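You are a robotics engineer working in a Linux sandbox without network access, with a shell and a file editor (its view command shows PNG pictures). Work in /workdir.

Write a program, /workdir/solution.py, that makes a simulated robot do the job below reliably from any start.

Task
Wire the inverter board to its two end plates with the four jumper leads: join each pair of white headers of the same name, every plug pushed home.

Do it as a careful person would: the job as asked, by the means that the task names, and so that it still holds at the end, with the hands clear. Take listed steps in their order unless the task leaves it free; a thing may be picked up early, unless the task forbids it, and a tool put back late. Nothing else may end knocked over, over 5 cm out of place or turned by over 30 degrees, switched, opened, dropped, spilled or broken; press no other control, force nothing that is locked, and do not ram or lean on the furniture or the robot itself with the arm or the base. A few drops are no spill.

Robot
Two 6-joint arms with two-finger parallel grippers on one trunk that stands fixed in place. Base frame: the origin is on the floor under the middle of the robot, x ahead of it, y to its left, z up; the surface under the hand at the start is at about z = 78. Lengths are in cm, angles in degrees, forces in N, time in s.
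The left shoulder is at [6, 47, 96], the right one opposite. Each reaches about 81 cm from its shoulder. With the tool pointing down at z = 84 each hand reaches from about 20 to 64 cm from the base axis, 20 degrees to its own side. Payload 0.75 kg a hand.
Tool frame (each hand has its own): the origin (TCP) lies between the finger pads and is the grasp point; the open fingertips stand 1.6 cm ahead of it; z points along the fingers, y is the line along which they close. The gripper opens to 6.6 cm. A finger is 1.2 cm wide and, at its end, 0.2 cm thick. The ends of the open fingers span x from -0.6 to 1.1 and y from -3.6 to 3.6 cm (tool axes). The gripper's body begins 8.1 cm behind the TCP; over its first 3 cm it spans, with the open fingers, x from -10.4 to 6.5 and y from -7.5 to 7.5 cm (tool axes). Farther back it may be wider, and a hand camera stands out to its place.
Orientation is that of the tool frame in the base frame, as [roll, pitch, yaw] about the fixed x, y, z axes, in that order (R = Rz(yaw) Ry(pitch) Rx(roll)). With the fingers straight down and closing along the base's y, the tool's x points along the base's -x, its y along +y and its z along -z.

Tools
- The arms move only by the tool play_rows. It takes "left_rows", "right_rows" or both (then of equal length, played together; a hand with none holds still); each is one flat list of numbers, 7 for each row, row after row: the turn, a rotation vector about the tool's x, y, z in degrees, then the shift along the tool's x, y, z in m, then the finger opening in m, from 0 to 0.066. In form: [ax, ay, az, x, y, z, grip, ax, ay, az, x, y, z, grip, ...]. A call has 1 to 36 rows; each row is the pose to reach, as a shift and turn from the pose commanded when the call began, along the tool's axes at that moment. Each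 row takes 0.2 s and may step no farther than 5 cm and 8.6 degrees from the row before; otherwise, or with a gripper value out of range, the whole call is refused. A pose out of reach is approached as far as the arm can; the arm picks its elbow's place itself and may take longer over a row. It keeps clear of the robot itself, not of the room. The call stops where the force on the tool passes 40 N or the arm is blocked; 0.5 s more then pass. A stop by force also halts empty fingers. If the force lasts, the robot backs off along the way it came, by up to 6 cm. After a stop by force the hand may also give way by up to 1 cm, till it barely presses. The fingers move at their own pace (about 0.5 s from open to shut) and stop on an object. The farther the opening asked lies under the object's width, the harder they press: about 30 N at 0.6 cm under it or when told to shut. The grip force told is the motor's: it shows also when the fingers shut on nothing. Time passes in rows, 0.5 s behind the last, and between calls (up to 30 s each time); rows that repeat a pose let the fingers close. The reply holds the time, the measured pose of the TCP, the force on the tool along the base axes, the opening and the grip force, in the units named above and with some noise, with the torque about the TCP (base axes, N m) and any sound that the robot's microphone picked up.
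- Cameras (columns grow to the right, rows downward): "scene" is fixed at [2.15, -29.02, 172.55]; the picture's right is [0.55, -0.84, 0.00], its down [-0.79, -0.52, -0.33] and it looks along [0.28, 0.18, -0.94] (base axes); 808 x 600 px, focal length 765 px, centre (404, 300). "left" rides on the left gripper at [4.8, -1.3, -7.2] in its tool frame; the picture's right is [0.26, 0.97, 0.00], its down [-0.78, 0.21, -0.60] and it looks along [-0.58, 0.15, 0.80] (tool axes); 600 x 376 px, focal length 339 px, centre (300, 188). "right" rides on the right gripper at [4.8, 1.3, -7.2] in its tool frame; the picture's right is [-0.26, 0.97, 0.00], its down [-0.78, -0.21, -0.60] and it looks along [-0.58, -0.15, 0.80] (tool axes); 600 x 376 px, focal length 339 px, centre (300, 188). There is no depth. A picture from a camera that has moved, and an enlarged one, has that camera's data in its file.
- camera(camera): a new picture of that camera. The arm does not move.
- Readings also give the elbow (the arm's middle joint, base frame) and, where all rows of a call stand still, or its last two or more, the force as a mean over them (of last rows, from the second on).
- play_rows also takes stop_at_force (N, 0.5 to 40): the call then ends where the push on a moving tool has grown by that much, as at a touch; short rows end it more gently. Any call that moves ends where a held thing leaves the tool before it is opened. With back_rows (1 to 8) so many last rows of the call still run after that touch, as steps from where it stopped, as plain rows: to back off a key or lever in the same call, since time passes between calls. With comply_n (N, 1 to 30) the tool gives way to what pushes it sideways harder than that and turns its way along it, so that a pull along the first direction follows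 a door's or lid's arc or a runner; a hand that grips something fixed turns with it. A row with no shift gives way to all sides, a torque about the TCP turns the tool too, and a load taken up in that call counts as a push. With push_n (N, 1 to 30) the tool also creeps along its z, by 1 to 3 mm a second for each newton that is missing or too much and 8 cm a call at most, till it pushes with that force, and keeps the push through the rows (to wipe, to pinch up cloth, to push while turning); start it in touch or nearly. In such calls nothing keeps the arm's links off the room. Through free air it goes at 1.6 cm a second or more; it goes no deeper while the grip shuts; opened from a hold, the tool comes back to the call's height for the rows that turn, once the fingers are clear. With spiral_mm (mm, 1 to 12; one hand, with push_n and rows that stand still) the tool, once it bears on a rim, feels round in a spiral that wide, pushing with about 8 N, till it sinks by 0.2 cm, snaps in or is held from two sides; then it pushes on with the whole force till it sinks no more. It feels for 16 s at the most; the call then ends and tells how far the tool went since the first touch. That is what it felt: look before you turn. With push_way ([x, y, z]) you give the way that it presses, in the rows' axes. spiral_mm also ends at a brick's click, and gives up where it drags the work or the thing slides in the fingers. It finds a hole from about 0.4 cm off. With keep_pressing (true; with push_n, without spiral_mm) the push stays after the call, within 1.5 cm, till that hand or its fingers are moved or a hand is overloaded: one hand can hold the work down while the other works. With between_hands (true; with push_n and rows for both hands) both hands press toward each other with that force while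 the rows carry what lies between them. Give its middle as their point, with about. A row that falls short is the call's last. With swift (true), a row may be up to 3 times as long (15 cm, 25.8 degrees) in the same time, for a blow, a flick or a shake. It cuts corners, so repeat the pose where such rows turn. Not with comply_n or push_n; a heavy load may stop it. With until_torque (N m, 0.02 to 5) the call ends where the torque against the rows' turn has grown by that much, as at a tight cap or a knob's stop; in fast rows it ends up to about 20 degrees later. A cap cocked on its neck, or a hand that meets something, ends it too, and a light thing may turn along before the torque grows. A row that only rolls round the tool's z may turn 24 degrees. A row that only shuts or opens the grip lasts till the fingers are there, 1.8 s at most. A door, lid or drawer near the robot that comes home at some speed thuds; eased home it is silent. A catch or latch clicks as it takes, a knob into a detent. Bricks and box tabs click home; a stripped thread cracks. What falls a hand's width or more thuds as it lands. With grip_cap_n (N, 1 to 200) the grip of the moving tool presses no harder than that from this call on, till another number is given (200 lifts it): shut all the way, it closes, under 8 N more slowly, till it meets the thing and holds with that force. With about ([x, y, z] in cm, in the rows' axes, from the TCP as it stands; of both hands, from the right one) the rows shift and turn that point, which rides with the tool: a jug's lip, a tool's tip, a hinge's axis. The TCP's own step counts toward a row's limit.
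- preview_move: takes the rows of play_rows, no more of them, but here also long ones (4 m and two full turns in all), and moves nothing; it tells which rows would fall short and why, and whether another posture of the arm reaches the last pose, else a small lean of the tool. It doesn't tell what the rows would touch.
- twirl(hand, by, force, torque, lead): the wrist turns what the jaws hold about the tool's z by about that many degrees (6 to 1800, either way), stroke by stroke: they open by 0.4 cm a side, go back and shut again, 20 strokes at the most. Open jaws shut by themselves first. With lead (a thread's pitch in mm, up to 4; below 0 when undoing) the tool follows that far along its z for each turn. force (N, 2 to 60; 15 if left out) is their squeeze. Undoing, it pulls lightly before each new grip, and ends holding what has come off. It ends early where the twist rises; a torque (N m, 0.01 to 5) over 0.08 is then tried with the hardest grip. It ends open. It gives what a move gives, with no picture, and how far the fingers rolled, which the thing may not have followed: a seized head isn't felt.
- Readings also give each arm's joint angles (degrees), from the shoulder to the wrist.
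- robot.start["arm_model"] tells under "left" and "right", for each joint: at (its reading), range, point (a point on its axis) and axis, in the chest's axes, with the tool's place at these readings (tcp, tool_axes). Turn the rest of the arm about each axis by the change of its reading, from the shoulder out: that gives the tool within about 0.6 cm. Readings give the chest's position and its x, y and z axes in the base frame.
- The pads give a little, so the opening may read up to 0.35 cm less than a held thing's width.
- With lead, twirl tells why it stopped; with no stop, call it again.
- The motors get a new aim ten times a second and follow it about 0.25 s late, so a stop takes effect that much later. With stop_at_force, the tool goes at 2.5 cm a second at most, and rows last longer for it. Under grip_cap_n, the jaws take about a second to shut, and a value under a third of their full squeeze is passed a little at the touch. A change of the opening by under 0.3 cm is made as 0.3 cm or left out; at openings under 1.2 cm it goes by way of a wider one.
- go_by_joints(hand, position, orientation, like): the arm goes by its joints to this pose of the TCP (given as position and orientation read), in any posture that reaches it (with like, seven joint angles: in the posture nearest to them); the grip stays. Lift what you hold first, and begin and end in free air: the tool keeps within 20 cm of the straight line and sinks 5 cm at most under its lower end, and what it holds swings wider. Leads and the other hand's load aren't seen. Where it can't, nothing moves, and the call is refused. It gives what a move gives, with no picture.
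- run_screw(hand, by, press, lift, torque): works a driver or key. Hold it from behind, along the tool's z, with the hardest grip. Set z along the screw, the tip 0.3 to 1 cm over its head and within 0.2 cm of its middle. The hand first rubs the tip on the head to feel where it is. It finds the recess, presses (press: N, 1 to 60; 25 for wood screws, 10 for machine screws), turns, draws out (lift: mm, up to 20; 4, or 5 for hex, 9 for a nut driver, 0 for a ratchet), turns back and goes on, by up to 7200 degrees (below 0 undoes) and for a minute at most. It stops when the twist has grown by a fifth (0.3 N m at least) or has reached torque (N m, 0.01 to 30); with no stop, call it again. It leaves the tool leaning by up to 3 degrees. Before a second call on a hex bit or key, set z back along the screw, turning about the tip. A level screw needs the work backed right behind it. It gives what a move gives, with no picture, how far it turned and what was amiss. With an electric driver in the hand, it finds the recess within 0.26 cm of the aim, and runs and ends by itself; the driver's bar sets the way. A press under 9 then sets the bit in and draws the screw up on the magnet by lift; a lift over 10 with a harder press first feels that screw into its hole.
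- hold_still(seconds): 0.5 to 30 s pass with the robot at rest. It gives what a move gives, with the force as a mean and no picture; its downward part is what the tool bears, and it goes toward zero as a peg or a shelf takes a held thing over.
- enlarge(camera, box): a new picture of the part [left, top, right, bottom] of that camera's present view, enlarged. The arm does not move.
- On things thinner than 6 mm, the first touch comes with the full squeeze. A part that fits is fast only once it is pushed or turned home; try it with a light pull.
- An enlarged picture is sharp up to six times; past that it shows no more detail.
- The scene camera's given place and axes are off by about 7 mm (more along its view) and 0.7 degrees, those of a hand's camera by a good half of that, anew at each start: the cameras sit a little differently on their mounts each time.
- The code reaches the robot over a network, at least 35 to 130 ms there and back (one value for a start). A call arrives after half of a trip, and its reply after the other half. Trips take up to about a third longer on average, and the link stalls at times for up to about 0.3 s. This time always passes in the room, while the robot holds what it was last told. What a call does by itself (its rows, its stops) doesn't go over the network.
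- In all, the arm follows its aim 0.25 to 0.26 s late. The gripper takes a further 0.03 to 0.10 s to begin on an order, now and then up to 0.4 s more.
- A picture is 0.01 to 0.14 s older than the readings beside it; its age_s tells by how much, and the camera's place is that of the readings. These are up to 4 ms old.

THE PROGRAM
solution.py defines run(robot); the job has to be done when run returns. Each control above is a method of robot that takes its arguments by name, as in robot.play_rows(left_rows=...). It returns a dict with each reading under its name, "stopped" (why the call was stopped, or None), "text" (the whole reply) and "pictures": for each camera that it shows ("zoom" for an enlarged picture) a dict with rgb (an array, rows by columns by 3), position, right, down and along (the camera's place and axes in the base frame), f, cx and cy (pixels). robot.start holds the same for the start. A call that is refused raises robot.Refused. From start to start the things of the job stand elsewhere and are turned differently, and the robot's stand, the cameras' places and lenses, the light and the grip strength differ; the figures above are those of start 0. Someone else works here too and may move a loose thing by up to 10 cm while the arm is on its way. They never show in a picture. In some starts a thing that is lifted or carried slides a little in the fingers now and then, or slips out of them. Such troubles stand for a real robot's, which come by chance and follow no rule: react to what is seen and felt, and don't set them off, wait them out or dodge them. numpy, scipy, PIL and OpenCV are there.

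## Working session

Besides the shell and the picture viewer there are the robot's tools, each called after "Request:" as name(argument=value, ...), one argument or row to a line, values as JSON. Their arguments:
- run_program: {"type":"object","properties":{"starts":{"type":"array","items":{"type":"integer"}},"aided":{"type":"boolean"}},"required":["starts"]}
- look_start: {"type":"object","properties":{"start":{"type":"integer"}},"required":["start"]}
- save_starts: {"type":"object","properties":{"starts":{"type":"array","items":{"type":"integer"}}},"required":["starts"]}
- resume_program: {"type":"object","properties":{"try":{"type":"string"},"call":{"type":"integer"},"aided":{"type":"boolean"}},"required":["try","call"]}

Start 0 reads:
clock: 0.0
left_position: [35.17, 2.34, 101.12]
left_orientation: [179.2, -0.5, 179.7]
left_contact_force: [0.3, 0.0, 0.0]
left_ft_torque: [0.03, 0.03, 0.0]
left_grip_width: 6.6
left_grasp_force: 0.1
left_joint angles: [56.9, 41.8, 0.0, 35.3, 0.0, 103.9, 56.5]
left_elbow: [19.41, 26.5, 114.41]
right_position: [31.11, -36.16, 110.49]
right_orientation: [-179.8, -0.7, -179.9]
right_contact_force: [-0.2, 0.0, -0.2]
right_ft_torque: [0.04, 0.0, 0.02]
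right_grip_width: 6.6
right_grasp_force: 0.0
right_joint angles: [23.3, -15.2, 0.0, 97.7, 0.1, 98.3, 23.2]
right_elbow: [4.01, -47.8, 126.5]
chest position: [-0.0, 0.0, 96.0]
chest axes: [[1.0, 0.0, 0.0], [0.0, 1.0, 0.0], [0.0, 0.0, 1.0]]
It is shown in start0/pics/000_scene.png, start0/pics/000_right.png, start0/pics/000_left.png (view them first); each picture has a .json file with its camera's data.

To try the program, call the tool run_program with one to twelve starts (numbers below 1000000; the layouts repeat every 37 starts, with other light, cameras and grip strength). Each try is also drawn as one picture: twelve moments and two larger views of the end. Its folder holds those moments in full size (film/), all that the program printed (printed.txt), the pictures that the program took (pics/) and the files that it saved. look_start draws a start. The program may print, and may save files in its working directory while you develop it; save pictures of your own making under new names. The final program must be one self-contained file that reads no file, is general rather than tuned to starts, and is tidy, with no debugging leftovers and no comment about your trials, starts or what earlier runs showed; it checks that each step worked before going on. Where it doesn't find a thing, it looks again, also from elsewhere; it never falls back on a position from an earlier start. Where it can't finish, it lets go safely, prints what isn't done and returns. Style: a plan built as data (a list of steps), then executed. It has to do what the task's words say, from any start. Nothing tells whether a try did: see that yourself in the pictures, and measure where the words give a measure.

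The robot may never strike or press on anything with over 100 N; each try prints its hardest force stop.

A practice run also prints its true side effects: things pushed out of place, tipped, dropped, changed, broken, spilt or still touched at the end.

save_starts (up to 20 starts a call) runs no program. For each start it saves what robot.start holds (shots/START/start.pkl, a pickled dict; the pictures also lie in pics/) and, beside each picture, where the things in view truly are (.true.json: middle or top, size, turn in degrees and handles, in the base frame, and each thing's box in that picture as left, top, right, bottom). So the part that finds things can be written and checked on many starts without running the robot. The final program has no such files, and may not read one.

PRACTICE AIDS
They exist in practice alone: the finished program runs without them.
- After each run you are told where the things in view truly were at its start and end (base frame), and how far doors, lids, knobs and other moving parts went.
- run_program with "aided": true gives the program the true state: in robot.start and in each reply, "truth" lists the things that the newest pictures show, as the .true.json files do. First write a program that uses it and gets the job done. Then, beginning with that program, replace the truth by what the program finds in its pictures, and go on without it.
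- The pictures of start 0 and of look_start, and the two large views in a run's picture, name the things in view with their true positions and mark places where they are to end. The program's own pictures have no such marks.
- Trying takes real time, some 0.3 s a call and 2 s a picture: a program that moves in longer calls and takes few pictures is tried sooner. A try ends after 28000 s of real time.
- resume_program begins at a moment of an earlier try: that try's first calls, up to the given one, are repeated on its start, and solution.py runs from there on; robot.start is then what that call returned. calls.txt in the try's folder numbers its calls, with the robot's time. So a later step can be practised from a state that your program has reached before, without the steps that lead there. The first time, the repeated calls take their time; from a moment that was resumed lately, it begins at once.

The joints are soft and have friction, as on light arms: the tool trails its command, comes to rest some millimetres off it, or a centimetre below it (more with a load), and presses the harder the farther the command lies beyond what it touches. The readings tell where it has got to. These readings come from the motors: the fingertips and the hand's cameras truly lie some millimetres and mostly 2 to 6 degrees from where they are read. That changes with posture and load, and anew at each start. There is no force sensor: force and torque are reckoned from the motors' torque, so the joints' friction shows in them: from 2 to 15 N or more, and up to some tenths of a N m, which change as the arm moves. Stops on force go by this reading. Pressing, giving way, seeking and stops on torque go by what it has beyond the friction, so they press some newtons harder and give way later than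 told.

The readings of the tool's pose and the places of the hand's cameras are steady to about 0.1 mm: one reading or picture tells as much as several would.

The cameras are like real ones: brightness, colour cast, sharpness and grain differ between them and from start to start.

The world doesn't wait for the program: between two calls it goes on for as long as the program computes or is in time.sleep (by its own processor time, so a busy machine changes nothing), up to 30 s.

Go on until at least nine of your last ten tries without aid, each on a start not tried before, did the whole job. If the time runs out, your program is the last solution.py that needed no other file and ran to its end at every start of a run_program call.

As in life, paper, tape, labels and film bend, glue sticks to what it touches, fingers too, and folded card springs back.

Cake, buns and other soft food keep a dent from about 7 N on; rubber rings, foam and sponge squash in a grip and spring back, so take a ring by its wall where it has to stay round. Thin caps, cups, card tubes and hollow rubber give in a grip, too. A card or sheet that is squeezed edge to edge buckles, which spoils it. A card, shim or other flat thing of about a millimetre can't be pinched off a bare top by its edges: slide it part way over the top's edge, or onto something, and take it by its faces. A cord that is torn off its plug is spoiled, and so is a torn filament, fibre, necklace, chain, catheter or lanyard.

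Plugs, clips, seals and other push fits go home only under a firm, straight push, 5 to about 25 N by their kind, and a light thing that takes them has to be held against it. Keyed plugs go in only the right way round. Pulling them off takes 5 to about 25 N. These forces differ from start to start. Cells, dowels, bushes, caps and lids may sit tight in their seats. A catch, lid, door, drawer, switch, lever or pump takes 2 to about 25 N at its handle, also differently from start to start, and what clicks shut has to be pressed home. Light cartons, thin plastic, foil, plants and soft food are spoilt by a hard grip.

```bash
cd /workdir; ls -laR . | head -50; cat start0/pics/*.json; nproc; free -g; python3 -c "import cv2, numpy, scipy; print(cv2.__version__, numpy.__version__, scipy.__version__)"; python3 --version; pip list 2>/dev/null
```

```text
.:
total 16
drwxr-xr-x  4 agent agent 4096 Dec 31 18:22 .
drwxr-xr-x 22 root  root  4096 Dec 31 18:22 ..
drwxr-xr-x  2 agent agent 4096 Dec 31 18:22 pics
drwxr-xr-x  3 agent agent 4096 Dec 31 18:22 start0

./pics:
total 8
drwxr-xr-x 2 agent agent 4096 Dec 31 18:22 .
drwxr-xr-x 4 agent agent 4096 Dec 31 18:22 ..

./start0:
total 12
drwxr-xr-x 3 agent agent 4096 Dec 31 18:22 .
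drwxr-xr-x 4 agent agent 4096 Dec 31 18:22 ..
drwxr-xr-x 2 agent agent 4096 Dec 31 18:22 pics

./start0/pics:
total 1332
drwxr-xr-x 2 agent agent   4096 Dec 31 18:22 .
drwxr-xr-x 3 agent agent   4096 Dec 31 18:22 ..
-rw-r--r-- 1 agent agent    194 Jan  1  1970 000_left.json
-rw-r--r-- 1 agent agent 355659 Jan  1  1970 000_left.png
-rw-r--r-- 1 agent agent    198 Jan  1  1970 000_right.json
-rw-r--r-- 1 agent agent 335153 Jan  1  1970 000_right.png
-rw-r--r-- 1 agent agent    195 Jan  1  1970 000_scene.json
-rw-r--r-- 1 agent agent 648590 Jan  1  1970 000_scene.png
{"position": [30.37, 0.87, 108.41], "right": [-0.2508, 0.9679, 0.0162], "down": [0.7826, 0.193, 0.5919], "along": [0.5697, 0.1612, -0.8059], "f": 339.2, "cx": 300.0, "cy": 188.0, "age_s": 0.029}{"position": [26.38, -34.8, 117.79], "right": [0.2551, 0.9669, -0.0071], "down": [0.7834, -0.2023, 0.5877], "along": [0.5668, -0.1555, -0.8091], "f": 339.2, "cx": 300.0, "cy": 188.0, "age_s": 0.057}{"position": [2.15, -29.02, 172.55], "right": [0.5469, -0.8372, 0.0], "down": [-0.789, -0.5155, -0.3343], "along": [0.2799, 0.1828, -0.9425], "f": 765.3, "cx": 404.0, "cy": 300.0, "age_s": 0.071}2
               total        used        free      shared  buff/cache   available
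Mem:               3           0           3           0           0           3
Swap:              0           0           0
4.12.0 2.3.5 1.16.1
Python 3.13.15
```

View /workdir/start0/pics/000_scene.png

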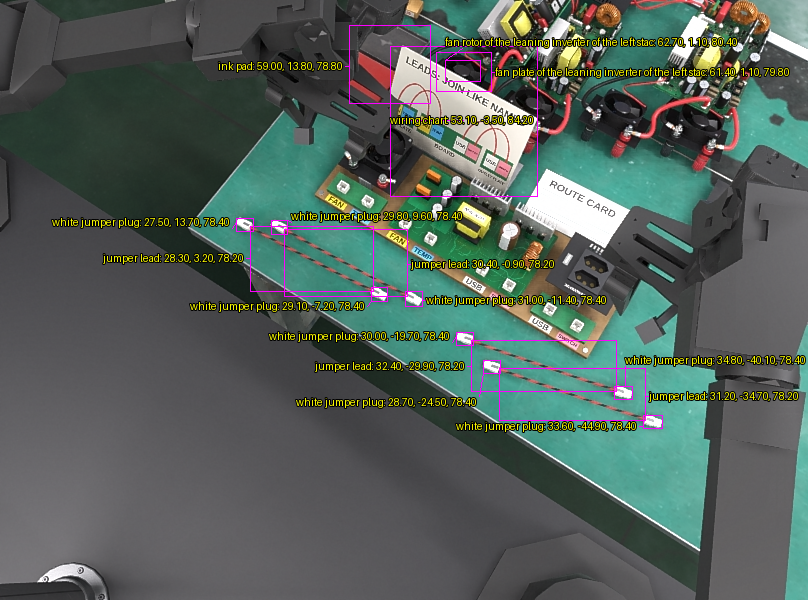

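View /workdir/start0/pics/000_right.png

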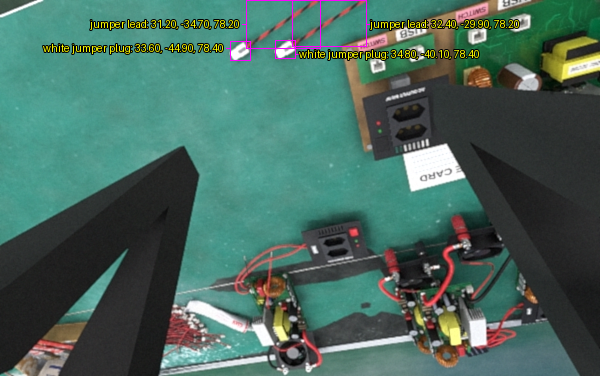

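View /workdir/start0/pics/000_left.png

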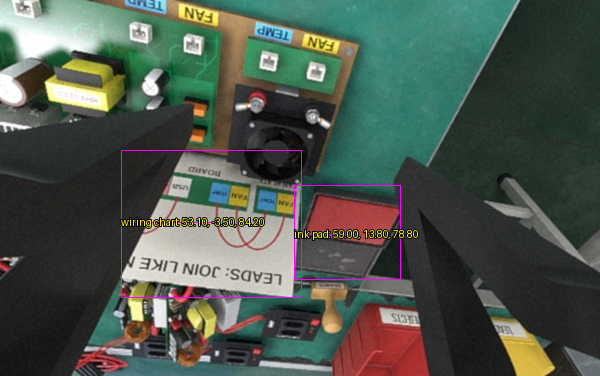

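Request:
save_starts(
  starts=[0,1,2,3,4,5,6,7,8,9,10,11,12,13,14,15,16,17,18,19],
)

```text
shots/0: start.pkl, pics/000_scene.true.json, pics/000_right.true.json, pics/000_left.true.json
shots/1: start.pkl, pics/000_scene.true.json, pics/000_right.true.json, pics/000_left.true.json
shots/2: start.pkl, pics/000_scene.true.json, pics/000_right.true.json, pics/000_left.true.json
shots/3: start.pkl, pics/000_scene.true.json, pics/000_right.true.json, pics/000_left.true.json
shots/4: start.pkl, pics/000_scene.true.json, pics/000_right.true.json, pics/000_left.true.json
shots/5: start.pkl, pics/000_scene.true.json, pics/000_right.true.json, pics/000_left.true.json
shots/6: start.pkl, pics/000_scene.true.json, pics/000_right.true.json, pics/000_left.true.json
shots/7: start.pkl, pics/000_scene.true.json, pics/000_right.true.json, pics/000_left.true.json
shots/8: start.pkl, pics/000_scene.true.json, pics/000_right.true.json, pics/000_left.true.json
shots/9: start.pkl, pics/000_scene.true.json, pics/000_right.true.json, pics/000_left.true.json
shots/10: start.pkl, pics/000_scene.true.json, pics/000_right.true.json, pics/000_left.true.json
shots/11: start.pkl, pics/000_scene.true.json, pics/000_right.true.json, pics/000_left.true.json
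shots/12: start.pkl, pics/000_scene.true.json, pics/000_right.true.json, pics/000_left.true.json
shots/13: start.pkl, pics/000_scene.true.json, pics/000_right.true.json, pics/000_left.true.json
shots/14: start.pkl, pics/000_scene.true.json, pics/000_right.true.json, pics/000_left.true.json
shots/15: start.pkl, pics/000_scene.true.json, pics/000_right.true.json, pics/000_left.true.json
shots/16: start.pkl, pics/000_scene.true.json, pics/000_right.true.json, pics/000_left.true.json
shots/17: start.pkl, pics/000_scene.true.json, pics/000_right.true.json, pics/000_left.true.json
shots/18: start.pkl, pics/000_scene.true.json, pics/000_right.true.json, pics/000_left.true.json
shots/19: start.pkl, pics/000_scene.true.json, pics/000_right.true.json, pics/000_left.true.json
```

Request:
look_start(
  start=1,
)

```text
clock: 0.0
left_position: [33.35, 11.56, 104.12]
left_orientation: [179.3, -0.5, 179.8]
left_contact_force: [-0.3, -0.3, -0.4]
left_ft_torque: [-0.05, -0.01, 0.04]
left_grip_width: 6.59
left_grasp_force: 0.1
left_joint angles: [52.3, 18.4, 0.0, 68.8, 0.0, 93.7, 52.1]
left_elbow: [15.18, 34.99, 122.59]
right_position: [32.48, -13.87, 105.04]
right_orientation: [-179.3, -0.5, -179.8]
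right_contact_force: [0.8, 0.3, -0.1]
right_ft_torque: [0.07, -0.05, 0.01]
right_grip_width: 6.59
right_grasp_force: 0.2
right_joint angles: [51.4, 13.3, 0.0, 74.4, 0.0, 93.1, 51.2]
right_elbow: [13.89, -37.09, 123.8]
chest position: [-0.0, -0.01, 96.0]
chest axes: [[1.0, -0.0002, 0.0], [0.0002, 1.0, 0.0], [0.0, 0.0, 1.0]]
pictures: runs/002_start1/pics/000_scene.png, runs/002_start1/pics/000_right.png, runs/002_start1/pics/000_left.png
```

```bash
cd /workdir; ls -R shots/0 runs; cat shots/0/pics/000_scene.true.json; echo; cat shots/0/pics/000_left.true.json; python3 -c "
import pickle
d=pickle.load(open('shots/0/start.pkl','rb'))
for k,v in d.items():
    if k=='pictures':
        for c,p in v.items(): print(c,{a:(b.shape if hasattr(b,'shape') else b) for a,b in p.items()})
    else: print(k,':',v)
"
```

```text
runs:
002_start1

runs/002_start1:
pics

runs/002_start1/pics:
000_left.json
000_left.png
000_right.json
000_right.png
000_scene.json
000_scene.png

shots/0:
pics
start.pkl

shots/0/pics:
000_left.json
000_left.png
000_left.true.json
000_right.json
000_right.png
000_right.true.json
000_scene.json
000_scene.png
000_scene.true.json
{"time_s": 0.0, "things": [{"name": "jumper lead", "centre": [28.3, 3.2, 78.2], "corners": [[29.0, -6.2, 78.4], [27.6, 12.7, 78.4], [27.6, 12.7, 78.4], [29.0, -6.2, 78.4]], "top_z": 78.5, "box": [250, 226, 373, 291]}, {"name": "white jumper plug", "centre": [27.5, 13.7, 78.4], "size": [1.1, 0.9, 2.0], "yaw": -176.0, "tilt": 90, "foot_top_z": [78.0, 78.9], "box": [236, 218, 253, 231]}, {"name": "white jumper plug", "centre": [29.1, -7.2, 78.4], "size": [1.1, 0.9, 2.0], "yaw": 4.0, "tilt": 90, "foot_top_z": [78.0, 78.9], "box": [371, 287, 387, 301]}, {"name": "jumper lead", "centre": [31.2, -34.7, 78.2], "corners": [[33.4, -44.0, 78.4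], [29.0, -25.5, 78.4], [29.0, -25.5, 78.4], [33.4, -44.0, 78.4]], "top_z": 78.5, "box": [499, 368, 645, 420]}, {"name": "white jumper plug", "centre": [28.7, -24.5, 78.4], "size": [1.1, 0.9, 2.0], "yaw": -167.0, "tilt": 90, "foot_top_z": [78.0, 78.9], "box": [483, 360, 500, 373]}, {"name": "white jumper plug", "centre": [33.6, -44.9, 78.4], "size": [1.1, 0.9, 2.0], "yaw": 13.0, "tilt": 90, "foot_top_z": [78.0, 78.9], "box": [643, 415, 662, 428]}, {"name": "jumper lead", "centre": [30.4, -0.9, 78.2], "corners": [[30.9, -10.4, 78.4], [29.8, 8.6, 78.4], [29.8, 8.6, 78.4], [30.9, -10.4, 78.4]], "top_z": 78.5, "box": [284, 229, 407, 296]}, {"name": "white jumper plug", "centre": [29.8, 9.6, 78.4], "size": [1.1, 0.9, 2.0], "yaw": -177.0, "tilt": 90, "foot_top_z": [78.0, 78.9], "box": [271, 220, 287, 234]}, {"name": "white jumper plug", "centre": [31.0, -11.4, 78.4], "size": [1.1, 0.9, 2.0], "yaw": 3.0, "tilt": 90, "foot_top_z": [78.0, 78.9], "box": [405, 291, 422, 306]}, {"name": "jumper lead", "centre": [32.4, -29.9, 78.2], "corners": [[34.6, -39.2, 78.4], [30.3, -20.7, 78.4], [30.3, -20.7, 78.4], [34.6, -39.2, 78.4]], "top_z": 78.5, "box": [471, 340, 616, 391]}, {"name": "white jumper plug", "centre": [30.0, -19.7, 78.4], "size": [1.1, 0.9, 2.0], "yaw": -167.0, "tilt": 90, "foot_top_z": [78.0, 78.9], "box": [456, 332, 473, 345]}, {"name": "white jumper plug", "centre": [34.8, -40.1, 78.4], "size": [1.1, 0.9, 2.0], "yaw": 13.0, "tilt": 90, "foot_top_z": [78.0, 78.9], "box": [614, 386, 632, 399]}, {"name": "wiring chart", "centre": [53.1, -3.5, 84.2], "size": [20.0, 5.8, 12.4], "yaw": -90.0, "tilt": 0, "foot_top_z": [78.0, 90.4], "box": [390, 46, 537, 196]}, {"name": "fan plate of the leaning inverter of the left stac", "centre": [61.4, 1.1, 79.8], "size": [8.8, 8.0, 4.0], "yaw":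 -90.0, "tilt": 156, "foot_top_z": [76.4, 83.3], "box": [436, 52, 491, 91]}, {"name": "ink pad", "centre": [59.0, 13.8, 78.8], "size": [11.0, 14.4, 1.6], "yaw": -90.0, "tilt": 0, "foot_top_z": [78.0, 79.6], "box": [349, 25, 430, 103]}, {"name": "fan rotor of the leaning inverter of the left stac", "centre": [62.7, 1.1, 80.4], "moves": "turns", "axis": [-0.4, 0.0, -0.92], "pivot": [62.2, 1.1, 79.4], "now": 0.0, "shut_open": [0.0, 360.0], "box": [445, 60, 480, 81]}]}
{"time_s": 0.0, "things": [{"name": "jumper lead", "centre": [28.3, 3.2, 78.2], "corners": [[29.0, -6.2, 78.4], [27.6, 12.7, 78.4], [27.6, 12.7, 78.4], [29.0, -6.2, 78.4]], "top_z": 78.5}, {"name": "white jumper plug", "centre": [27.5, 13.7, 78.4], "size": [1.1, 0.9, 2.0], "yaw": -176.0, "tilt": 90, "foot_top_z": [78.0, 78.9]}, {"name": "white jumper plug", "centre": [29.1, -7.2, 78.4], "size": [1.1, 0.9, 2.0], "yaw": 4.0, "tilt": 90, "foot_top_z": [78.0, 78.9]}, {"name": "jumper lead", "centre": [31.2, -34.7, 78.2], "corners": [[33.4, -44.0, 78.4], [29.0, -25.5, 78.4], [29.0, -25.5, 78.4], [33.4, -44.0, 78.4]], "top_z": 78.5}, {"name": "white jumper plug", "centre": [28.7, -24.5, 78.4], "size": [1.1, 0.9, 2.0], "yaw": -167.0, "tilt": 90, "foot_top_z": [78.0, 78.9]}, {"name": "white jumper plug", "centre": [33.6, -44.9, 78.4], "size": [1.1, 0.9, 2.0], "yaw": 13.0, "tilt": 90, "foot_top_z": [78.0, 78.9]}, {"name": "jumper lead", "centre": [30.4, -0.9, 78.2], "corners": [[30.9, -10.4, 78.4], [29.8, 8.6, 78.4], [29.8, 8.6, 78.4], [30.9, -10.4, 78.4]], "top_z": 78.5}, {"name": "white jumper plug", "centre": [29.8, 9.6, 78.4], "size": [1.1, 0.9, 2.0], "yaw": -177.0, "tilt": 90, "foot_top_z": [78.0, 78.9]}, {"name": "white jumper plug", "centre": [31.0, -11.4, 78.4], "size": [1.1, 0.9, 2.0], "yaw": 3.0, "tilt": 90,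 "foot_top_z": [78.0, 78.9]}, {"name": "jumper lead", "centre": [32.4, -29.9, 78.2], "corners": [[34.6, -39.2, 78.4], [30.3, -20.7, 78.4], [30.3, -20.7, 78.4], [34.6, -39.2, 78.4]], "top_z": 78.5}, {"name": "white jumper plug", "centre": [30.0, -19.7, 78.4], "size": [1.1, 0.9, 2.0], "yaw": -167.0, "tilt": 90, "foot_top_z": [78.0, 78.9]}, {"name": "white jumper plug", "centre": [34.8, -40.1, 78.4], "size": [1.1, 0.9, 2.0], "yaw": 13.0, "tilt": 90, "foot_top_z": [78.0, 78.9]}, {"name": "wiring chart", "centre": [53.1, -3.5, 84.2], "size": [20.0, 5.8, 12.4], "yaw": -90.0, "tilt": 0, "foot_top_z": [78.0, 90.4], "box": [121, 150, 301, 297]}, {"name": "fan plate of the leaning inverter of the left stac", "centre": [61.4, 1.1, 79.8], "size": [8.8, 8.0, 4.0], "yaw": -90.0, "tilt": 156, "foot_top_z": [76.4, 83.3]}, {"name": "ink pad", "centre": [59.0, 13.8, 78.8], "size": [11.0, 14.4, 1.6], "yaw": -90.0, "tilt": 0, "foot_top_z": [78.0, 79.6], "box": [294, 185, 400, 279]}, {"name": "fan rotor of the leaning inverter of the left stac", "centre": [62.7, 1.1, 80.4], "moves": "turns", "axis": [-0.4, 0.0, -0.92], "pivot": [62.2, 1.1, 79.4], "now": 0.0, "shut_open": [0.0, 360.0]}]}stopped : None
text : clock: 0.0
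left_position: [35.17, 2.34, 101.12]
left_orientation: [179.2, -0.5, 179.7]
left_contact_force: [0.3, 0.0, 0.0]
left_ft_torque: [0.03, 0.03, 0.0]
left_grip_width: 6.6
left_grasp_force: 0.1
left_joint angles: [56.9, 41.8, 0.0, 35.3, 0.0, 103.9, 56.5]
left_elbow: [19.41, 26.5, 114.41]
right_position: [31.11, -36.16, 110.49]
right_orientation: [-179.8, -0.7, -179.9]
right_contact_force: [-0.2, 0.0, -0.2]
right_ft_torque: [0.04, 0.0, 0.02]
right_grip_width: 6.6
right_grasp_force: 0.0
right_joint angles: [23.3, -15.2, 0.0, 97.7, 0.1, 98.3, 23.2]
right_elbow: [4.01, -47.8, 126.5]
chest position: [-0.0, 0.0, 96.0]
chest axes: [[1.0, 0.0, 0.0], [0.0, 1.0, 0.0], [0.0, 0.0, 1.0]]
clock : 0.0
left_position : [35.17, 2.34, 101.12]
left_orientation : [179.2, -0.5, 179.7]
left_contact_force : [0.3, 0.0, 0.0]
left_ft_torque : [0.03, 0.03, 0.0]
left_grip_width : 6.6
left_grasp_force : 0.1
left_joint angles : [56.9, 41.8, 0.0, 35.3, 0.0, 103.9, 56.5]
left_elbow : [19.41, 26.5, 114.41]
right_position : [31.11, -36.16, 110.49]
right_orientation : [-179.8, -0.7, -179.9]
right_contact_force : [-0.2, 0.0, -0.2]
right_ft_torque : [0.04, 0.0, 0.02]
right_grip_width : 6.6
right_grasp_force : 0.0
right_joint angles : [23.3, -15.2, 0.0, 97.7, 0.1, 98.3, 23.2]
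right_elbow : [4.01, -47.8, 126.5]
chest position : [-0.0, 0.0, 96.0]
chest axes : [[1.0, 0.0, 0.0], [0.0, 1.0, 0.0], [0.0, 0.0, 1.0]]
scene {'position': (3,), 'right': (3,), 'down': (3,), 'along': (3,), 'f': 765.3, 'cx': 404.0, 'cy': 300.0, 'age_s': 0.071, 'rgb': (600, 808, 3)}
right {'position': (3,), 'right': (3,), 'down': (3,), 'along': (3,), 'f': 339.2, 'cx': 300.0, 'cy': 188.0, 'age_s': 0.057, 'rgb': (376, 600, 3)}
left {'position': (3,), 'right': (3,), 'down': (3,), 'along': (3,), 'f': 339.2, 'cx': 300.0, 'cy': 188.0, 'age_s': 0.029, 'rgb': (376, 600, 3)}
arm_model : {'left': {'at': [56.85, 41.78, 0.0, 35.33, 0.01, 103.86, 56.54], 'range': [[-175.0, 175.0], [-104.0, 70.0], [0.0, 0.0], [2.0, 178.0], [-175.0, 175.0], [-105.0, 126.0], [-175.0, 175.0]], 'point': [[6.0, 47.0, -4.81], [6.0, 47.0, 0.0], [6.0, 47.0, 0.0], [19.36, 26.55, 18.4], [30.02, 10.22, 22.86], [35.35, 2.06, 25.1], [35.25, 2.21, 14.62]], 'axis': [[0.0, 0.0, -1.0], [0.8373, 0.5468, 0.0], [0.0, 0.0, 0.0], [0.8373, 0.5468, 0.0], [-0.533, 0.8162, -0.2231], [0.8373, 0.5467, -0.0002], [0.0095, -0.0141, 0.9999]], 'slides': [False, False, False, False, False, False, False], 'tcp': [35.17, 2.34, 5.12], 'tool_axes': [[-1.0, 0.0047, 0.0088], [0.0048, 0.9999, 0.0141], [-0.0087, 0.0141, -0.9999]]}, 'right': {'at': [23.31, -15.22, 0.0, 97.67, 0.07, 98.31, 23.21], 'range': [[-175.0, 175.0], [-104.0, 70.0], [0.0, 0.0], [2.0, 178.0], [-175.0, 175.0], [-105.0, 126.0], [-175.0, 175.0]], 'point': [[6.0, -47.0, -4.8], [6.0, -47.0, 0.0], [6.0, -47.0, 0.0], [4.04, -47.84, 30.51], [22.25, -40.0, 33.14], [31.35, -36.07, 34.46], [31.22, -36.12, 23.98]], 'axis': [[0.0, 0.0, 1.0], [-0.3957, 0.9184, 0.0], [0.0, 0.0, 0.0], [-0.3957, 0.9184, 0.0], [0.9104, 0.3923, 0.1315], [-0.3959, 0.9183, 0.0012], [-0.0126, -0.0041, -0.9999]], 'slides':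 [False, False, False, False, False, False, False], 'tcp': [31.11, -36.16, 14.48], 'tool_axes': [[-0.9999, -0.0011, 0.0118], [-0.0012, 1.0, -0.0041], [-0.0118, -0.0041, -0.9999]]}}
```

View /workdir/runs/002_start1/pics/000_scene.png

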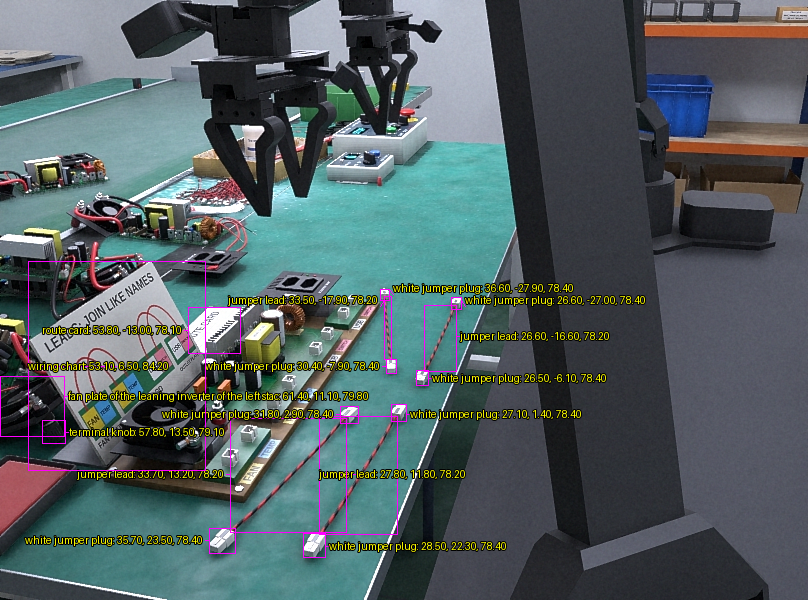

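View /workdir/shots/0/pics/000_scene.png

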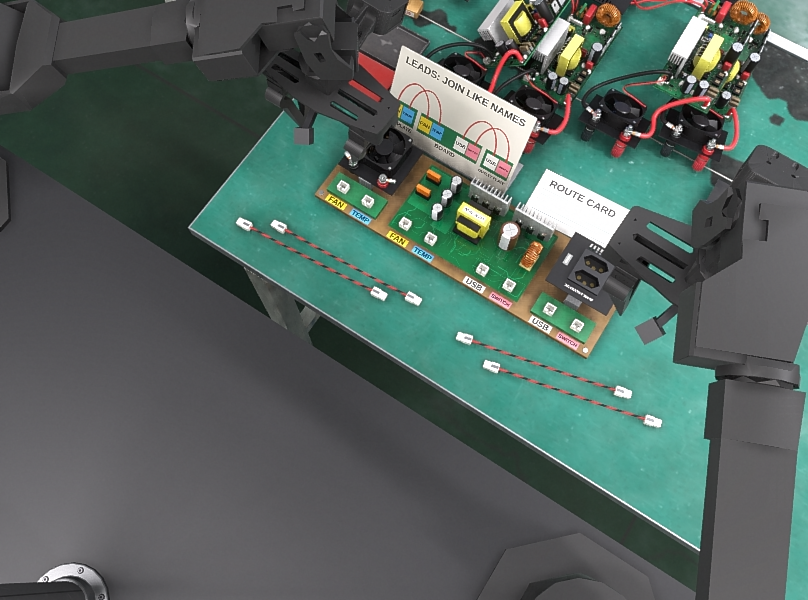

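Request:
save_starts(
  starts=[20,21,22,23,24,25,26,27,28,29,30,31,32,33,34,35,36,37,38,39],
)

```text
shots/20: start.pkl, pics/000_scene.true.json, pics/000_right.true.json, pics/000_left.true.json
shots/21: start.pkl, pics/000_scene.true.json, pics/000_right.true.json, pics/000_left.true.json
shots/22: start.pkl, pics/000_scene.true.json, pics/000_right.true.json, pics/000_left.true.json
shots/23: start.pkl, pics/000_scene.true.json, pics/000_right.true.json, pics/000_left.true.json
shots/24: start.pkl, pics/000_scene.true.json, pics/000_right.true.json, pics/000_left.true.json
shots/25: start.pkl, pics/000_scene.true.json, pics/000_right.true.json, pics/000_left.true.json
shots/26: start.pkl, pics/000_scene.true.json, pics/000_right.true.json, pics/000_left.true.json
shots/27: start.pkl, pics/000_scene.true.json, pics/000_right.true.json, pics/000_left.true.json
shots/28: start.pkl, pics/000_scene.true.json, pics/000_right.true.json, pics/000_left.true.json
shots/29: start.pkl, pics/000_scene.true.json, pics/000_right.true.json, pics/000_left.true.json
shots/30: start.pkl, pics/000_scene.true.json, pics/000_right.true.json, pics/000_left.true.json
shots/31: start.pkl, pics/000_scene.true.json, pics/000_right.true.json, pics/000_left.true.json
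shots/32: start.pkl, pics/000_scene.true.json, pics/000_right.true.json, pics/000_left.true.json
shots/33: start.pkl, pics/000_scene.true.json, pics/000_right.true.json, pics/000_left.true.json
shots/34: start.pkl, pics/000_scene.true.json, pics/000_right.true.json, pics/000_left.true.json
shots/35: start.pkl, pics/000_scene.true.json, pics/000_right.true.json, pics/000_left.true.json
shots/36: start.pkl, pics/000_scene.true.json, pics/000_right.true.json, pics/000_left.true.json
shots/37: start.pkl, pics/000_scene.true.json, pics/000_right.true.json, pics/000_left.true.json
shots/38: start.pkl, pics/000_scene.true.json, pics/000_right.true.json, pics/000_left.true.json
shots/39: start.pkl, pics/000_scene.true.json, pics/000_right.true.json, pics/000_left.true.json
```

```bash
cd /workdir; mkdir -p tmp; cat > mont.py <<'EOF'
import sys, cv2, numpy as np
def montage(files, out, cols=3, scale=1.0, labels=None):
    ims=[]
    for i,f in enumerate(files):
        im=cv2.imread(f) if isinstance(f,str) else f
        if scale!=1: im=cv2.resize(im,None,fx=scale,fy=scale,interpolation=cv2.INTER_AREA if scale<1 else cv2.INTER_CUBIC)
        im=im.copy()
        lab=labels[i] if labels else (f[-28:] if isinstance(f,str) else str(i))
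        cv2.putText(im,lab,(3,14),cv2.FONT_HERSHEY_SIMPLEX,0.45,(0,0,0),3); cv2.putText(im,lab,(3,14),cv2.FONT_HERSHEY_SIMPLEX,0.45,(0,255,255),1)
        ims.append(im)
    h=max(i.shape[0] for i in ims); w=max(i.shape[1] for i in ims)
    rows=(len(ims)+cols-1)//cols
    M=np.zeros((rows*h,cols*w,3),np.uint8)
    for i,im in enumerate(ims):
        M[(i//cols)*h:(i//cols)*h+im.shape[0],(i%cols)*w:(i%cols)*w+im.shape[1]]=im
    cv2.imwrite(out,M)
if __name__=='__main__':
    montage(sys.argv[4:],sys.argv[1],int(sys.argv[2]),float(sys.argv[3]))
EOF
python3 mont.py tmp/m1.png 4 0.6 $(for i in 2 3 4 5 6 7 8 9 10 11 12 13; do echo shots/$i/pics/000_scene.png; done)
python3 - <<'EOF'
import pickle, numpy as np
for s in range(20):
    d=pickle.load(open(f'shots/{s}/start.pkl','rb'))
    p=d['pictures']
    print(s,d['left_position'],d['right_position'],np.round(p['scene']['position']),p['scene']['f'],p['scene']['rgb'].shape,p['left']['f'],p['left']['rgb'].shape,p['right']['f'],d['chest position'], d['arm_model']['left']['point'][1], d['arm_model']['right']['point'][1])
EOF
```

```text
0 [35.17, 2.34, 101.12] [31.11, -36.16, 110.49] [  2. -29. 173.] 765.3 (600, 808, 3) 339.2 (376, 600, 3) 339.2 [-0.0, 0.0, 96.0] [6.0, 47.0, 0.0] [6.0, -47.0, 0.0]
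1 [33.35, 11.56, 104.12] [32.48, -13.87, 105.04] [  9.  71. 120.] 824.2 (600, 808, 3) 339.2 (376, 600, 3) 339.2 [-0.0, -0.01, 96.0] [6.0, 47.0, 0.0] [6.0, -47.0, 0.0]
2 [30.47, 17.99, 107.54] [33.8, -9.66, 101.15] [-22.  52. 121.] 824.2 (600, 808, 3) 339.2 (376, 600, 3) 339.2 [0.01, 0.0, 96.0] [6.0, 47.0, 0.0] [6.0, -47.0, 0.0]
3 [27.77, 8.05, 108.7] [26.64, -11.11, 108.21] [ 10.  73. 114.] 770.1 (600, 808, 3) 339.2 (376, 600, 3) 339.2 [-0.0, 0.0, 96.0] [6.0, 47.0, 0.0] [6.0, -47.0, 0.0]
4 [35.19, 1.84, 101.08] [36.72, -29.26, 105.54] [ 25.   6. 172.] 824.2 (600, 808, 3) 339.2 (376, 600, 3) 339.2 [-0.01, 0.02, 96.0] [6.0, 47.0, 0.0] [6.0, -47.0, 0.0]
5 [26.46, 11.71, 106.84] [33.55, -10.92, 101.23] [ 21.  73. 113.] 785.7 (600, 808, 3) 339.2 (376, 600, 3) 339.2 [-0.01, 0.01, 96.0] [6.0, 47.0, 0.0] [6.0, -47.0, 0.0]
6 [28.55, 3.84, 105.0] [35.96, -21.18, 106.4] [ -0.  94. 135.] 824.2 (600, 808, 3) 339.2 (376, 600, 3) 339.2 [-0.01, 0.01, 96.0] [6.0, 47.0, 0.0] [6.0, -47.0, 0.0]
7 [34.4, 28.79, 106.93] [28.06, -6.64, 107.04] [  4.  78. 115.] 824.2 (600, 808, 3) 339.2 (376, 600, 3) 339.2 [0.01, 0.0, 95.99] [6.0, 47.0, 0.0] [6.0, -47.0, 0.0]
8 [33.83, 9.8, 101.24] [32.49, -13.6, 101.3] [-28. 132. 128.] 824.2 (600, 808, 3) 339.2 (376, 600, 3) 339.2 [0.0, -0.01, 95.99] [6.0, 47.0, 0.0] [6.0, -47.0, 0.0]
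9 [34.3, 8.08, 101.15] [31.47, -15.96, 108.84] [  8.  68. 117.] 824.2 (600, 808, 3) 339.2 (376, 600, 3) 339.2 [-0.0, -0.0, 96.0] [6.0, 47.0, 0.0] [6.0, -47.0, 0.0]
10 [27.99, 7.07, 104.68] [35.22, -22.42, 105.97] [-20.  38. 140.] 824.2 (600, 808, 3) 339.2 (376, 600, 3) 339.2 [0.0, 0.01, 96.0] [6.0, 47.0, 0.0] [6.0, -47.0, 0.0]
11 [28.46, 4.79, 105.76] [36.61, -29.01, 107.03] [  6. -16. 172.] 724.7 (600, 808, 3) 339.2 (376, 600, 3) 339.2 [-0.0, 0.01, 96.01] [6.0, 47.0, 0.0] [6.0, -47.0, 0.0]
12 [31.91, 15.07, 104.71] [32.29, -14.15, 101.3] [ 23.  69. 140.] 719.4 (600, 808, 3) 339.2 (376, 600, 3) 339.2 [0.01, 0.02, 96.01] [6.0, 47.0, 0.0] [6.0, -47.0, 0.0]
13 [32.56, 13.53, 101.26] [37.33, -18.56, 101.27] [  8.  72. 110.] 824.2 (600, 808, 3) 339.2 (376, 600, 3) 339.2 [0.02, -0.0, 96.0] [6.0, 47.0, 0.0] [6.0, -47.0, 0.0]
14 [30.64, 17.72, 107.29] [37.62, -17.94, 101.3] [ 20.  78. 108.] 762.2 (600, 808, 3) 339.2 (376, 600, 3) 339.2 [-0.01, -0.0, 96.0] [6.0, 47.0, 0.0] [6.0, -47.0, 0.0]
15 [32.33, 14.19, 101.31] [32.75, -12.98, 101.29] [  7. -17. 172.] 824.2 (600, 808, 3) 339.2 (376, 600, 3) 339.2 [-0.02, -0.0, 96.0] [6.0, 47.0, 0.0] [6.0, -47.0, 0.0]
16 [31.88, 15.2, 101.33] [26.48, -11.49, 109.12] [ 17.  75. 120.] 725.7 (600, 808, 3) 339.2 (376, 600, 3) 339.2 [0.0, -0.01, 96.0] [6.0, 47.0, 0.0] [6.0, -47.0, 0.0]
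17 [28.75, 0.11, 101.09] [37.48, -36.96, 113.1] [  8.  60. 111.] 824.2 (600, 808, 3) 339.2 (376, 600, 3) 339.2 [-0.0, -0.01, 96.0] [6.0, 47.0, 0.0] [6.0, -47.0, 0.0]
18 [29.72, 19.19, 110.43] [34.84, -5.31, 101.15] [ 23.  57. 155.] 743.7 (600, 808, 3) 339.2 (376, 600, 3) 339.2 [0.01, -0.01, 95.99] [6.0, 47.0, 0.0] [6.0, -47.0, 0.0]
19 [37.09, 19.19, 101.3] [34.77, -5.98, 101.15] [ -6. 109. 125.] 824.2 (600, 808, 3) 339.2 (376, 600, 3) 339.2 [0.01, 0.0, 96.02] [6.0, 47.0, 0.0] [6.0, -47.0, 0.0]
```

View /workdir/tmp/m1.png

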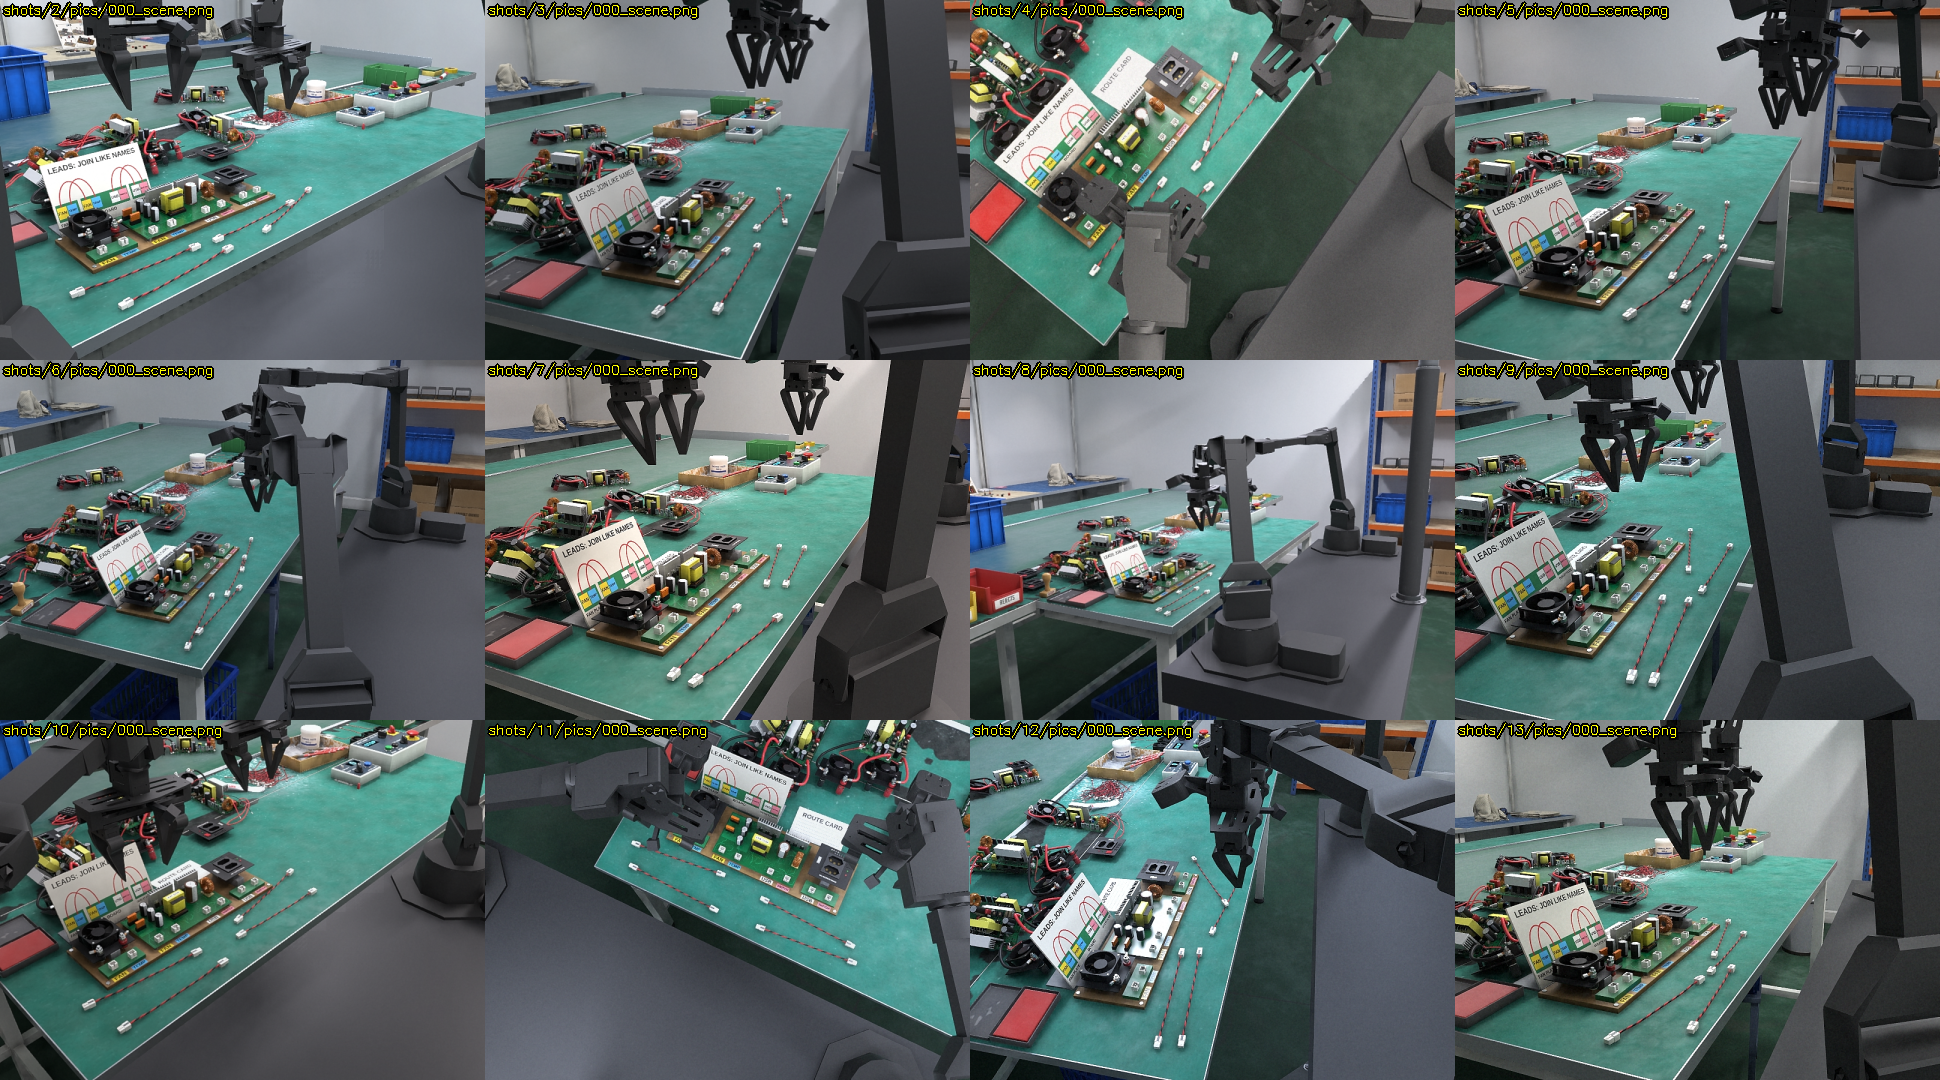

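```bash
cd /workdir; python3 - <<'EOF'
import json, numpy as np
for s in range(40):
    t=json.load(open(f'shots/{s}/pics/000_scene.true.json'))['things']
    names=set()
    pl=[x for x in t if x['name']=='white jumper plug']
    ch=[x for x in t if x['name']=='wiring chart']
    print(s,[(x['centre'],x['yaw']) for x in ch], ' '.join(f"({x['centre'][0]:.0f},{x['centre'][1]:.0f},{x['yaw']:.0f})" for x in pl))
al=set()
for s in range(40):
    for c in ['scene','left','right']:
        for x in json.load(open(f'shots/{s}/pics/000_{c}.true.json'))['things']: al.add(x['name'])
print(al)
EOF
```

```text
0 [([53.1, -3.5, 84.2], -90.0)] (28,14,-176) (29,-7,4) (29,-24,-167) (34,-45,13) (30,10,-177) (31,-11,3) (30,-20,-167) (35,-40,13)
1 [([53.1, 6.5, 84.2], -90.0)] (28,22,176) (27,1,-4) (26,-6,-180) (27,-27,0) (36,24,169) (32,3,-11) (30,-8,-163) (37,-28,17)
2 [([58.1, 11.5, 84.2], -90.0)] (31,24,-176) (32,3,4) (32,-7,-163) (39,-27,18) (38,28,176) (36,7,-4) (36,2,-177) (37,-19,4)
3 [([53.1, 6.5, 84.2], -90.0)] (29,22,-180) (29,1,0) (27,-12,-164) (33,-33,16) (36,25,173) (34,4,-7) (31,-8,175) (29,-28,-6)
4 [([68.1, -3.5, 84.2], -90.0)] (45,6,169) (41,-15,-11) (45,-17,178) (44,-38,-2) (48,11,-179) (48,-10,1) (46,-21,-160) (53,-41,20)
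5 [] (40,19,180) (40,-2,0) (42,-6,-169) (46,-27,11) (47,23,166) (42,3,-14) (45,11,-176) (47,-10,4)
6 [([63.1, 1.5, 84.2], -90.0)] (39,14,179) (38,-7,-3) (41,-16,-167) (45,-37,13) (38,20,-167) (42,-1,11) (39,-3,-171) (42,-23,9)
7 [([53.1, 16.5, 84.2], -90.0)] (29,32,170) (26,11,-10) (29,-2,-173) (31,-23,7) (32,32,-179) (33,11,1) (32,-1,-167) (37,-21,13)
8 [([63.1, 6.5, 84.2], -90.0)] (38,24,175) (36,3,-5) (38,-10,174) (36,-31,-6) (42,22,177) (41,1,-3) (44,7,179) (44,-14,-1)
9 [([53.1, 6.5, 84.2], -90.0)] (26,20,-175) (28,-0,5) (27,-5,179) (27,-26,-1) (30,21,-171) (33,-0,9) (32,-12,-164) (38,-32,16)
10 [([53.1, 1.5, 84.2], -90.0)] (27,16,178) (27,-5,-2) (30,-13,177) (29,-34,-3) (35,17,171) (32,-4,-9) (34,-16,-170) (37,-36,10)
11 [([53.1, 1.5, 84.2], -90.0)] (27,17,177) (26,-4,-3) (26,-15,-175) (28,-36,5) (32,19,-175) (34,-2,5) (33,-14,177) (32,-34,-3)
12 [([63.1, 11.5, 84.2], -90.0)] (38,28,-175) (40,7,5) (38,-9,-146) (49,-26,34) (42,29,-176) (43,8,4) (39,1,173) (36,-20,-7)
13 [([58.1, 6.5, 84.2], -90.0)] (30,18,-176) (32,-2,4) (34,0,-178) (35,-21,2) (38,25,171) (35,4,-9) (36,-7,-169) (41,-28,11)
14 [([63.1, 11.5, 84.2], -90.0)] (40,26,172) (37,5,-8) (41,-4,-179) (42,-25,1) (42,30,180) (41,9,0) (42,2,-173) (44,-19,7)
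15 [([53.1, 11.5, 84.2], -90.0)] (29,25,172) (26,4,-8) (29,-5,-154) (38,-25,20) (32,29,177) (30,8,-3) (29,4,-172) (29,-17,-5)
16 [([63.1, 11.5, 84.2], -90.0)] (36,28,178) (36,7,-2) (39,-3,-155) (47,-22,18) (42,28,175) (41,8,-5) (44,3,172) (40,-18,-10)
17 [([53.1, -3.5, 84.2], -90.0)] (26,8,180) (26,-13,0) (29,-25,-168) (33,-45,12) (27,12,-172) (30,-9,8) (33,-18,174) (31,-39,-7)
18 [([63.1, 16.5, 84.2], -90.0)] (38,33,173) (35,12,-7) (39,2,-176) (40,-19,4) (42,32,173) (39,12,-7) (43,2,-174) (45,-19,6)
19 [([63.1, 16.5, 84.2], -90.0)] (50,34,147) (39,15,-30) (37,4,175) (35,-17,-5) (40,28,173) (38,7,-7) (44,1,-172) (46,-19,8)
20 [] (36,23,-179) (36,2,1) (40,-10,-168) (44,-30,12) (40,26,-179) (40,5,1) (42,-3,176) (41,-24,-2)
21 [([58.1, 6.5, 84.2], -90.0)] (31,24,-176) (33,4,4) (35,-9,-173) (37,-30,5) (34,22,-171) (38,2,9) (35,-5,-177) (36,-26,3)
22 [([58.1, 6.5, 84.2], -90.0)] (34,19,-179) (35,-2,1) (32,-9,176) (30,-30,-4) (34,25,-173) (36,4,7) (36,-9,-171) (39,-30,9)
23 [([63.1, 16.5, 84.2], -90.0)] (37,23,175) (36,2,-5) (40,-0,-159) (47,-20,14) (43,31,175) (42,10,-5) (44,5,176) (42,-16,-2)
24 [([53.1, 1.5, 84.2], -90.0)] (38,17,151) (22,3,-66) (26,-18,-164) (32,-38,16) (31,13,-165) (32,-7,-7) (34,-13,-173) (36,-34,7)
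25 [([58.1, 11.5, 84.2], -90.0)] (36,23,169) (32,2,-11) (34,9,174) (32,-12,-6) (39,26,180) (39,5,0) (36,-4,-172) (39,-24,8)
26 [([53.1, 1.5, 84.2], -90.0)] (28,17,179) (27,-4,-1) (26,-12,-173) (29,-33,7) (33,17,-174) (33,-4,-8) (31,-13,-162) (37,-33,18)
27 [([53.1, 11.5, 84.2], -90.0)] (26,19,178) (26,-2,-2) (30,-10,-149) (34,24,168) (29,3,-12) (26,3,-161) (32,-16,18)
28 [([58.1, 1.5, 84.2], -90.0)] (33,18,179) (32,-3,-1) (32,-10,-174) (34,-31,6) (36,16,-176) (37,-5,4) (36,-14,-164) (42,-34,16)
29 [([53.1, 11.5, 84.2], -90.0)] (27,22,177) (26,1,-3) (29,-6,-177) (29,-27,-2) (35,27,168) (31,6,-12) (34,-3,149) (27,-22,-12)
30 [([58.1, 1.5, 84.2], -90.0)] (31,20,-180) (30,-1,-5) (36,-18,-154) (45,-37,26) (31,15,-178) (31,-6,0) (38,-15,178) (38,-36,-2)
31 [([58.1, 11.5, 84.2], -90.0)] (35,30,178) (35,9,1) (31,-2,-173) (34,-23,7) (37,24,166) (32,3,-12) (35,-2,-167) (40,-22,13)
32 [([63.1, 16.5, 84.2], -90.0)] (40,27,169) (34,6,-23) (39,15,180) (39,-6,-1) (40,32,-171) (44,12,9) (36,12,-175) (35,-9,-5)
33 [([58.1, 16.5, 84.2], -90.0)] (31,28,-179) (32,7,1) (30,-3,-147) (42,-20,34) (41,31,167) (36,11,-13) (35,4,-180) (36,-17,2)
34 [([68.1, 1.5, 84.2], -90.0)] (45,17,170) (41,-4,-10) (45,-5,177) (44,-26,-3) (53,19,163) (48,-1,-9) (48,-5,176) (47,-26,-4)
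35 [([53.1, 11.5, 84.2], -90.0)] (27,27,175) (26,6,-5) (27,-0,-172) (30,-21,8) (33,27,171) (30,6,-9) (30,-4,-159) (38,-23,27)
36 [([58.1, 1.5, 84.2], -90.0)] (32,18,-175) (34,-3,5) (35,-12,177) (34,-33,-3) (39,14,165) (34,-7,-15) (38,-6,174) (35,-27,-6)
37 [([53.1, -3.5, 84.2], -90.0)] (28,14,-176) (29,-7,4) (29,-24,-167) (34,-45,13) (30,10,-177) (31,-11,3) (30,-20,-167) (35,-40,13)
38 [([53.1, 6.5, 84.2], -90.0)] (28,22,176) (27,1,-4) (26,-6,-180) (27,-27,0) (36,24,169) (32,3,-11) (30,-8,-163) (37,-28,17)
39 [([58.1, 11.5, 84.2], -90.0)] (31,24,-176) (32,3,4) (32,-7,-163) (39,-27,18) (38,28,176) (36,7,-4) (36,2,-177) (37,-19,4)
{'jumper lead', 'wiring chart', 'fan plate of the leaning inverter of the left stac', 'red rocker switch of the inverter in work', 'ink pad', 'white jumper plug', 'outlet plate of the inverter in work', 'red battery cable', 'route card', 'fan rotor of the leaning inverter of the left stac', 'terminal knob'}
```

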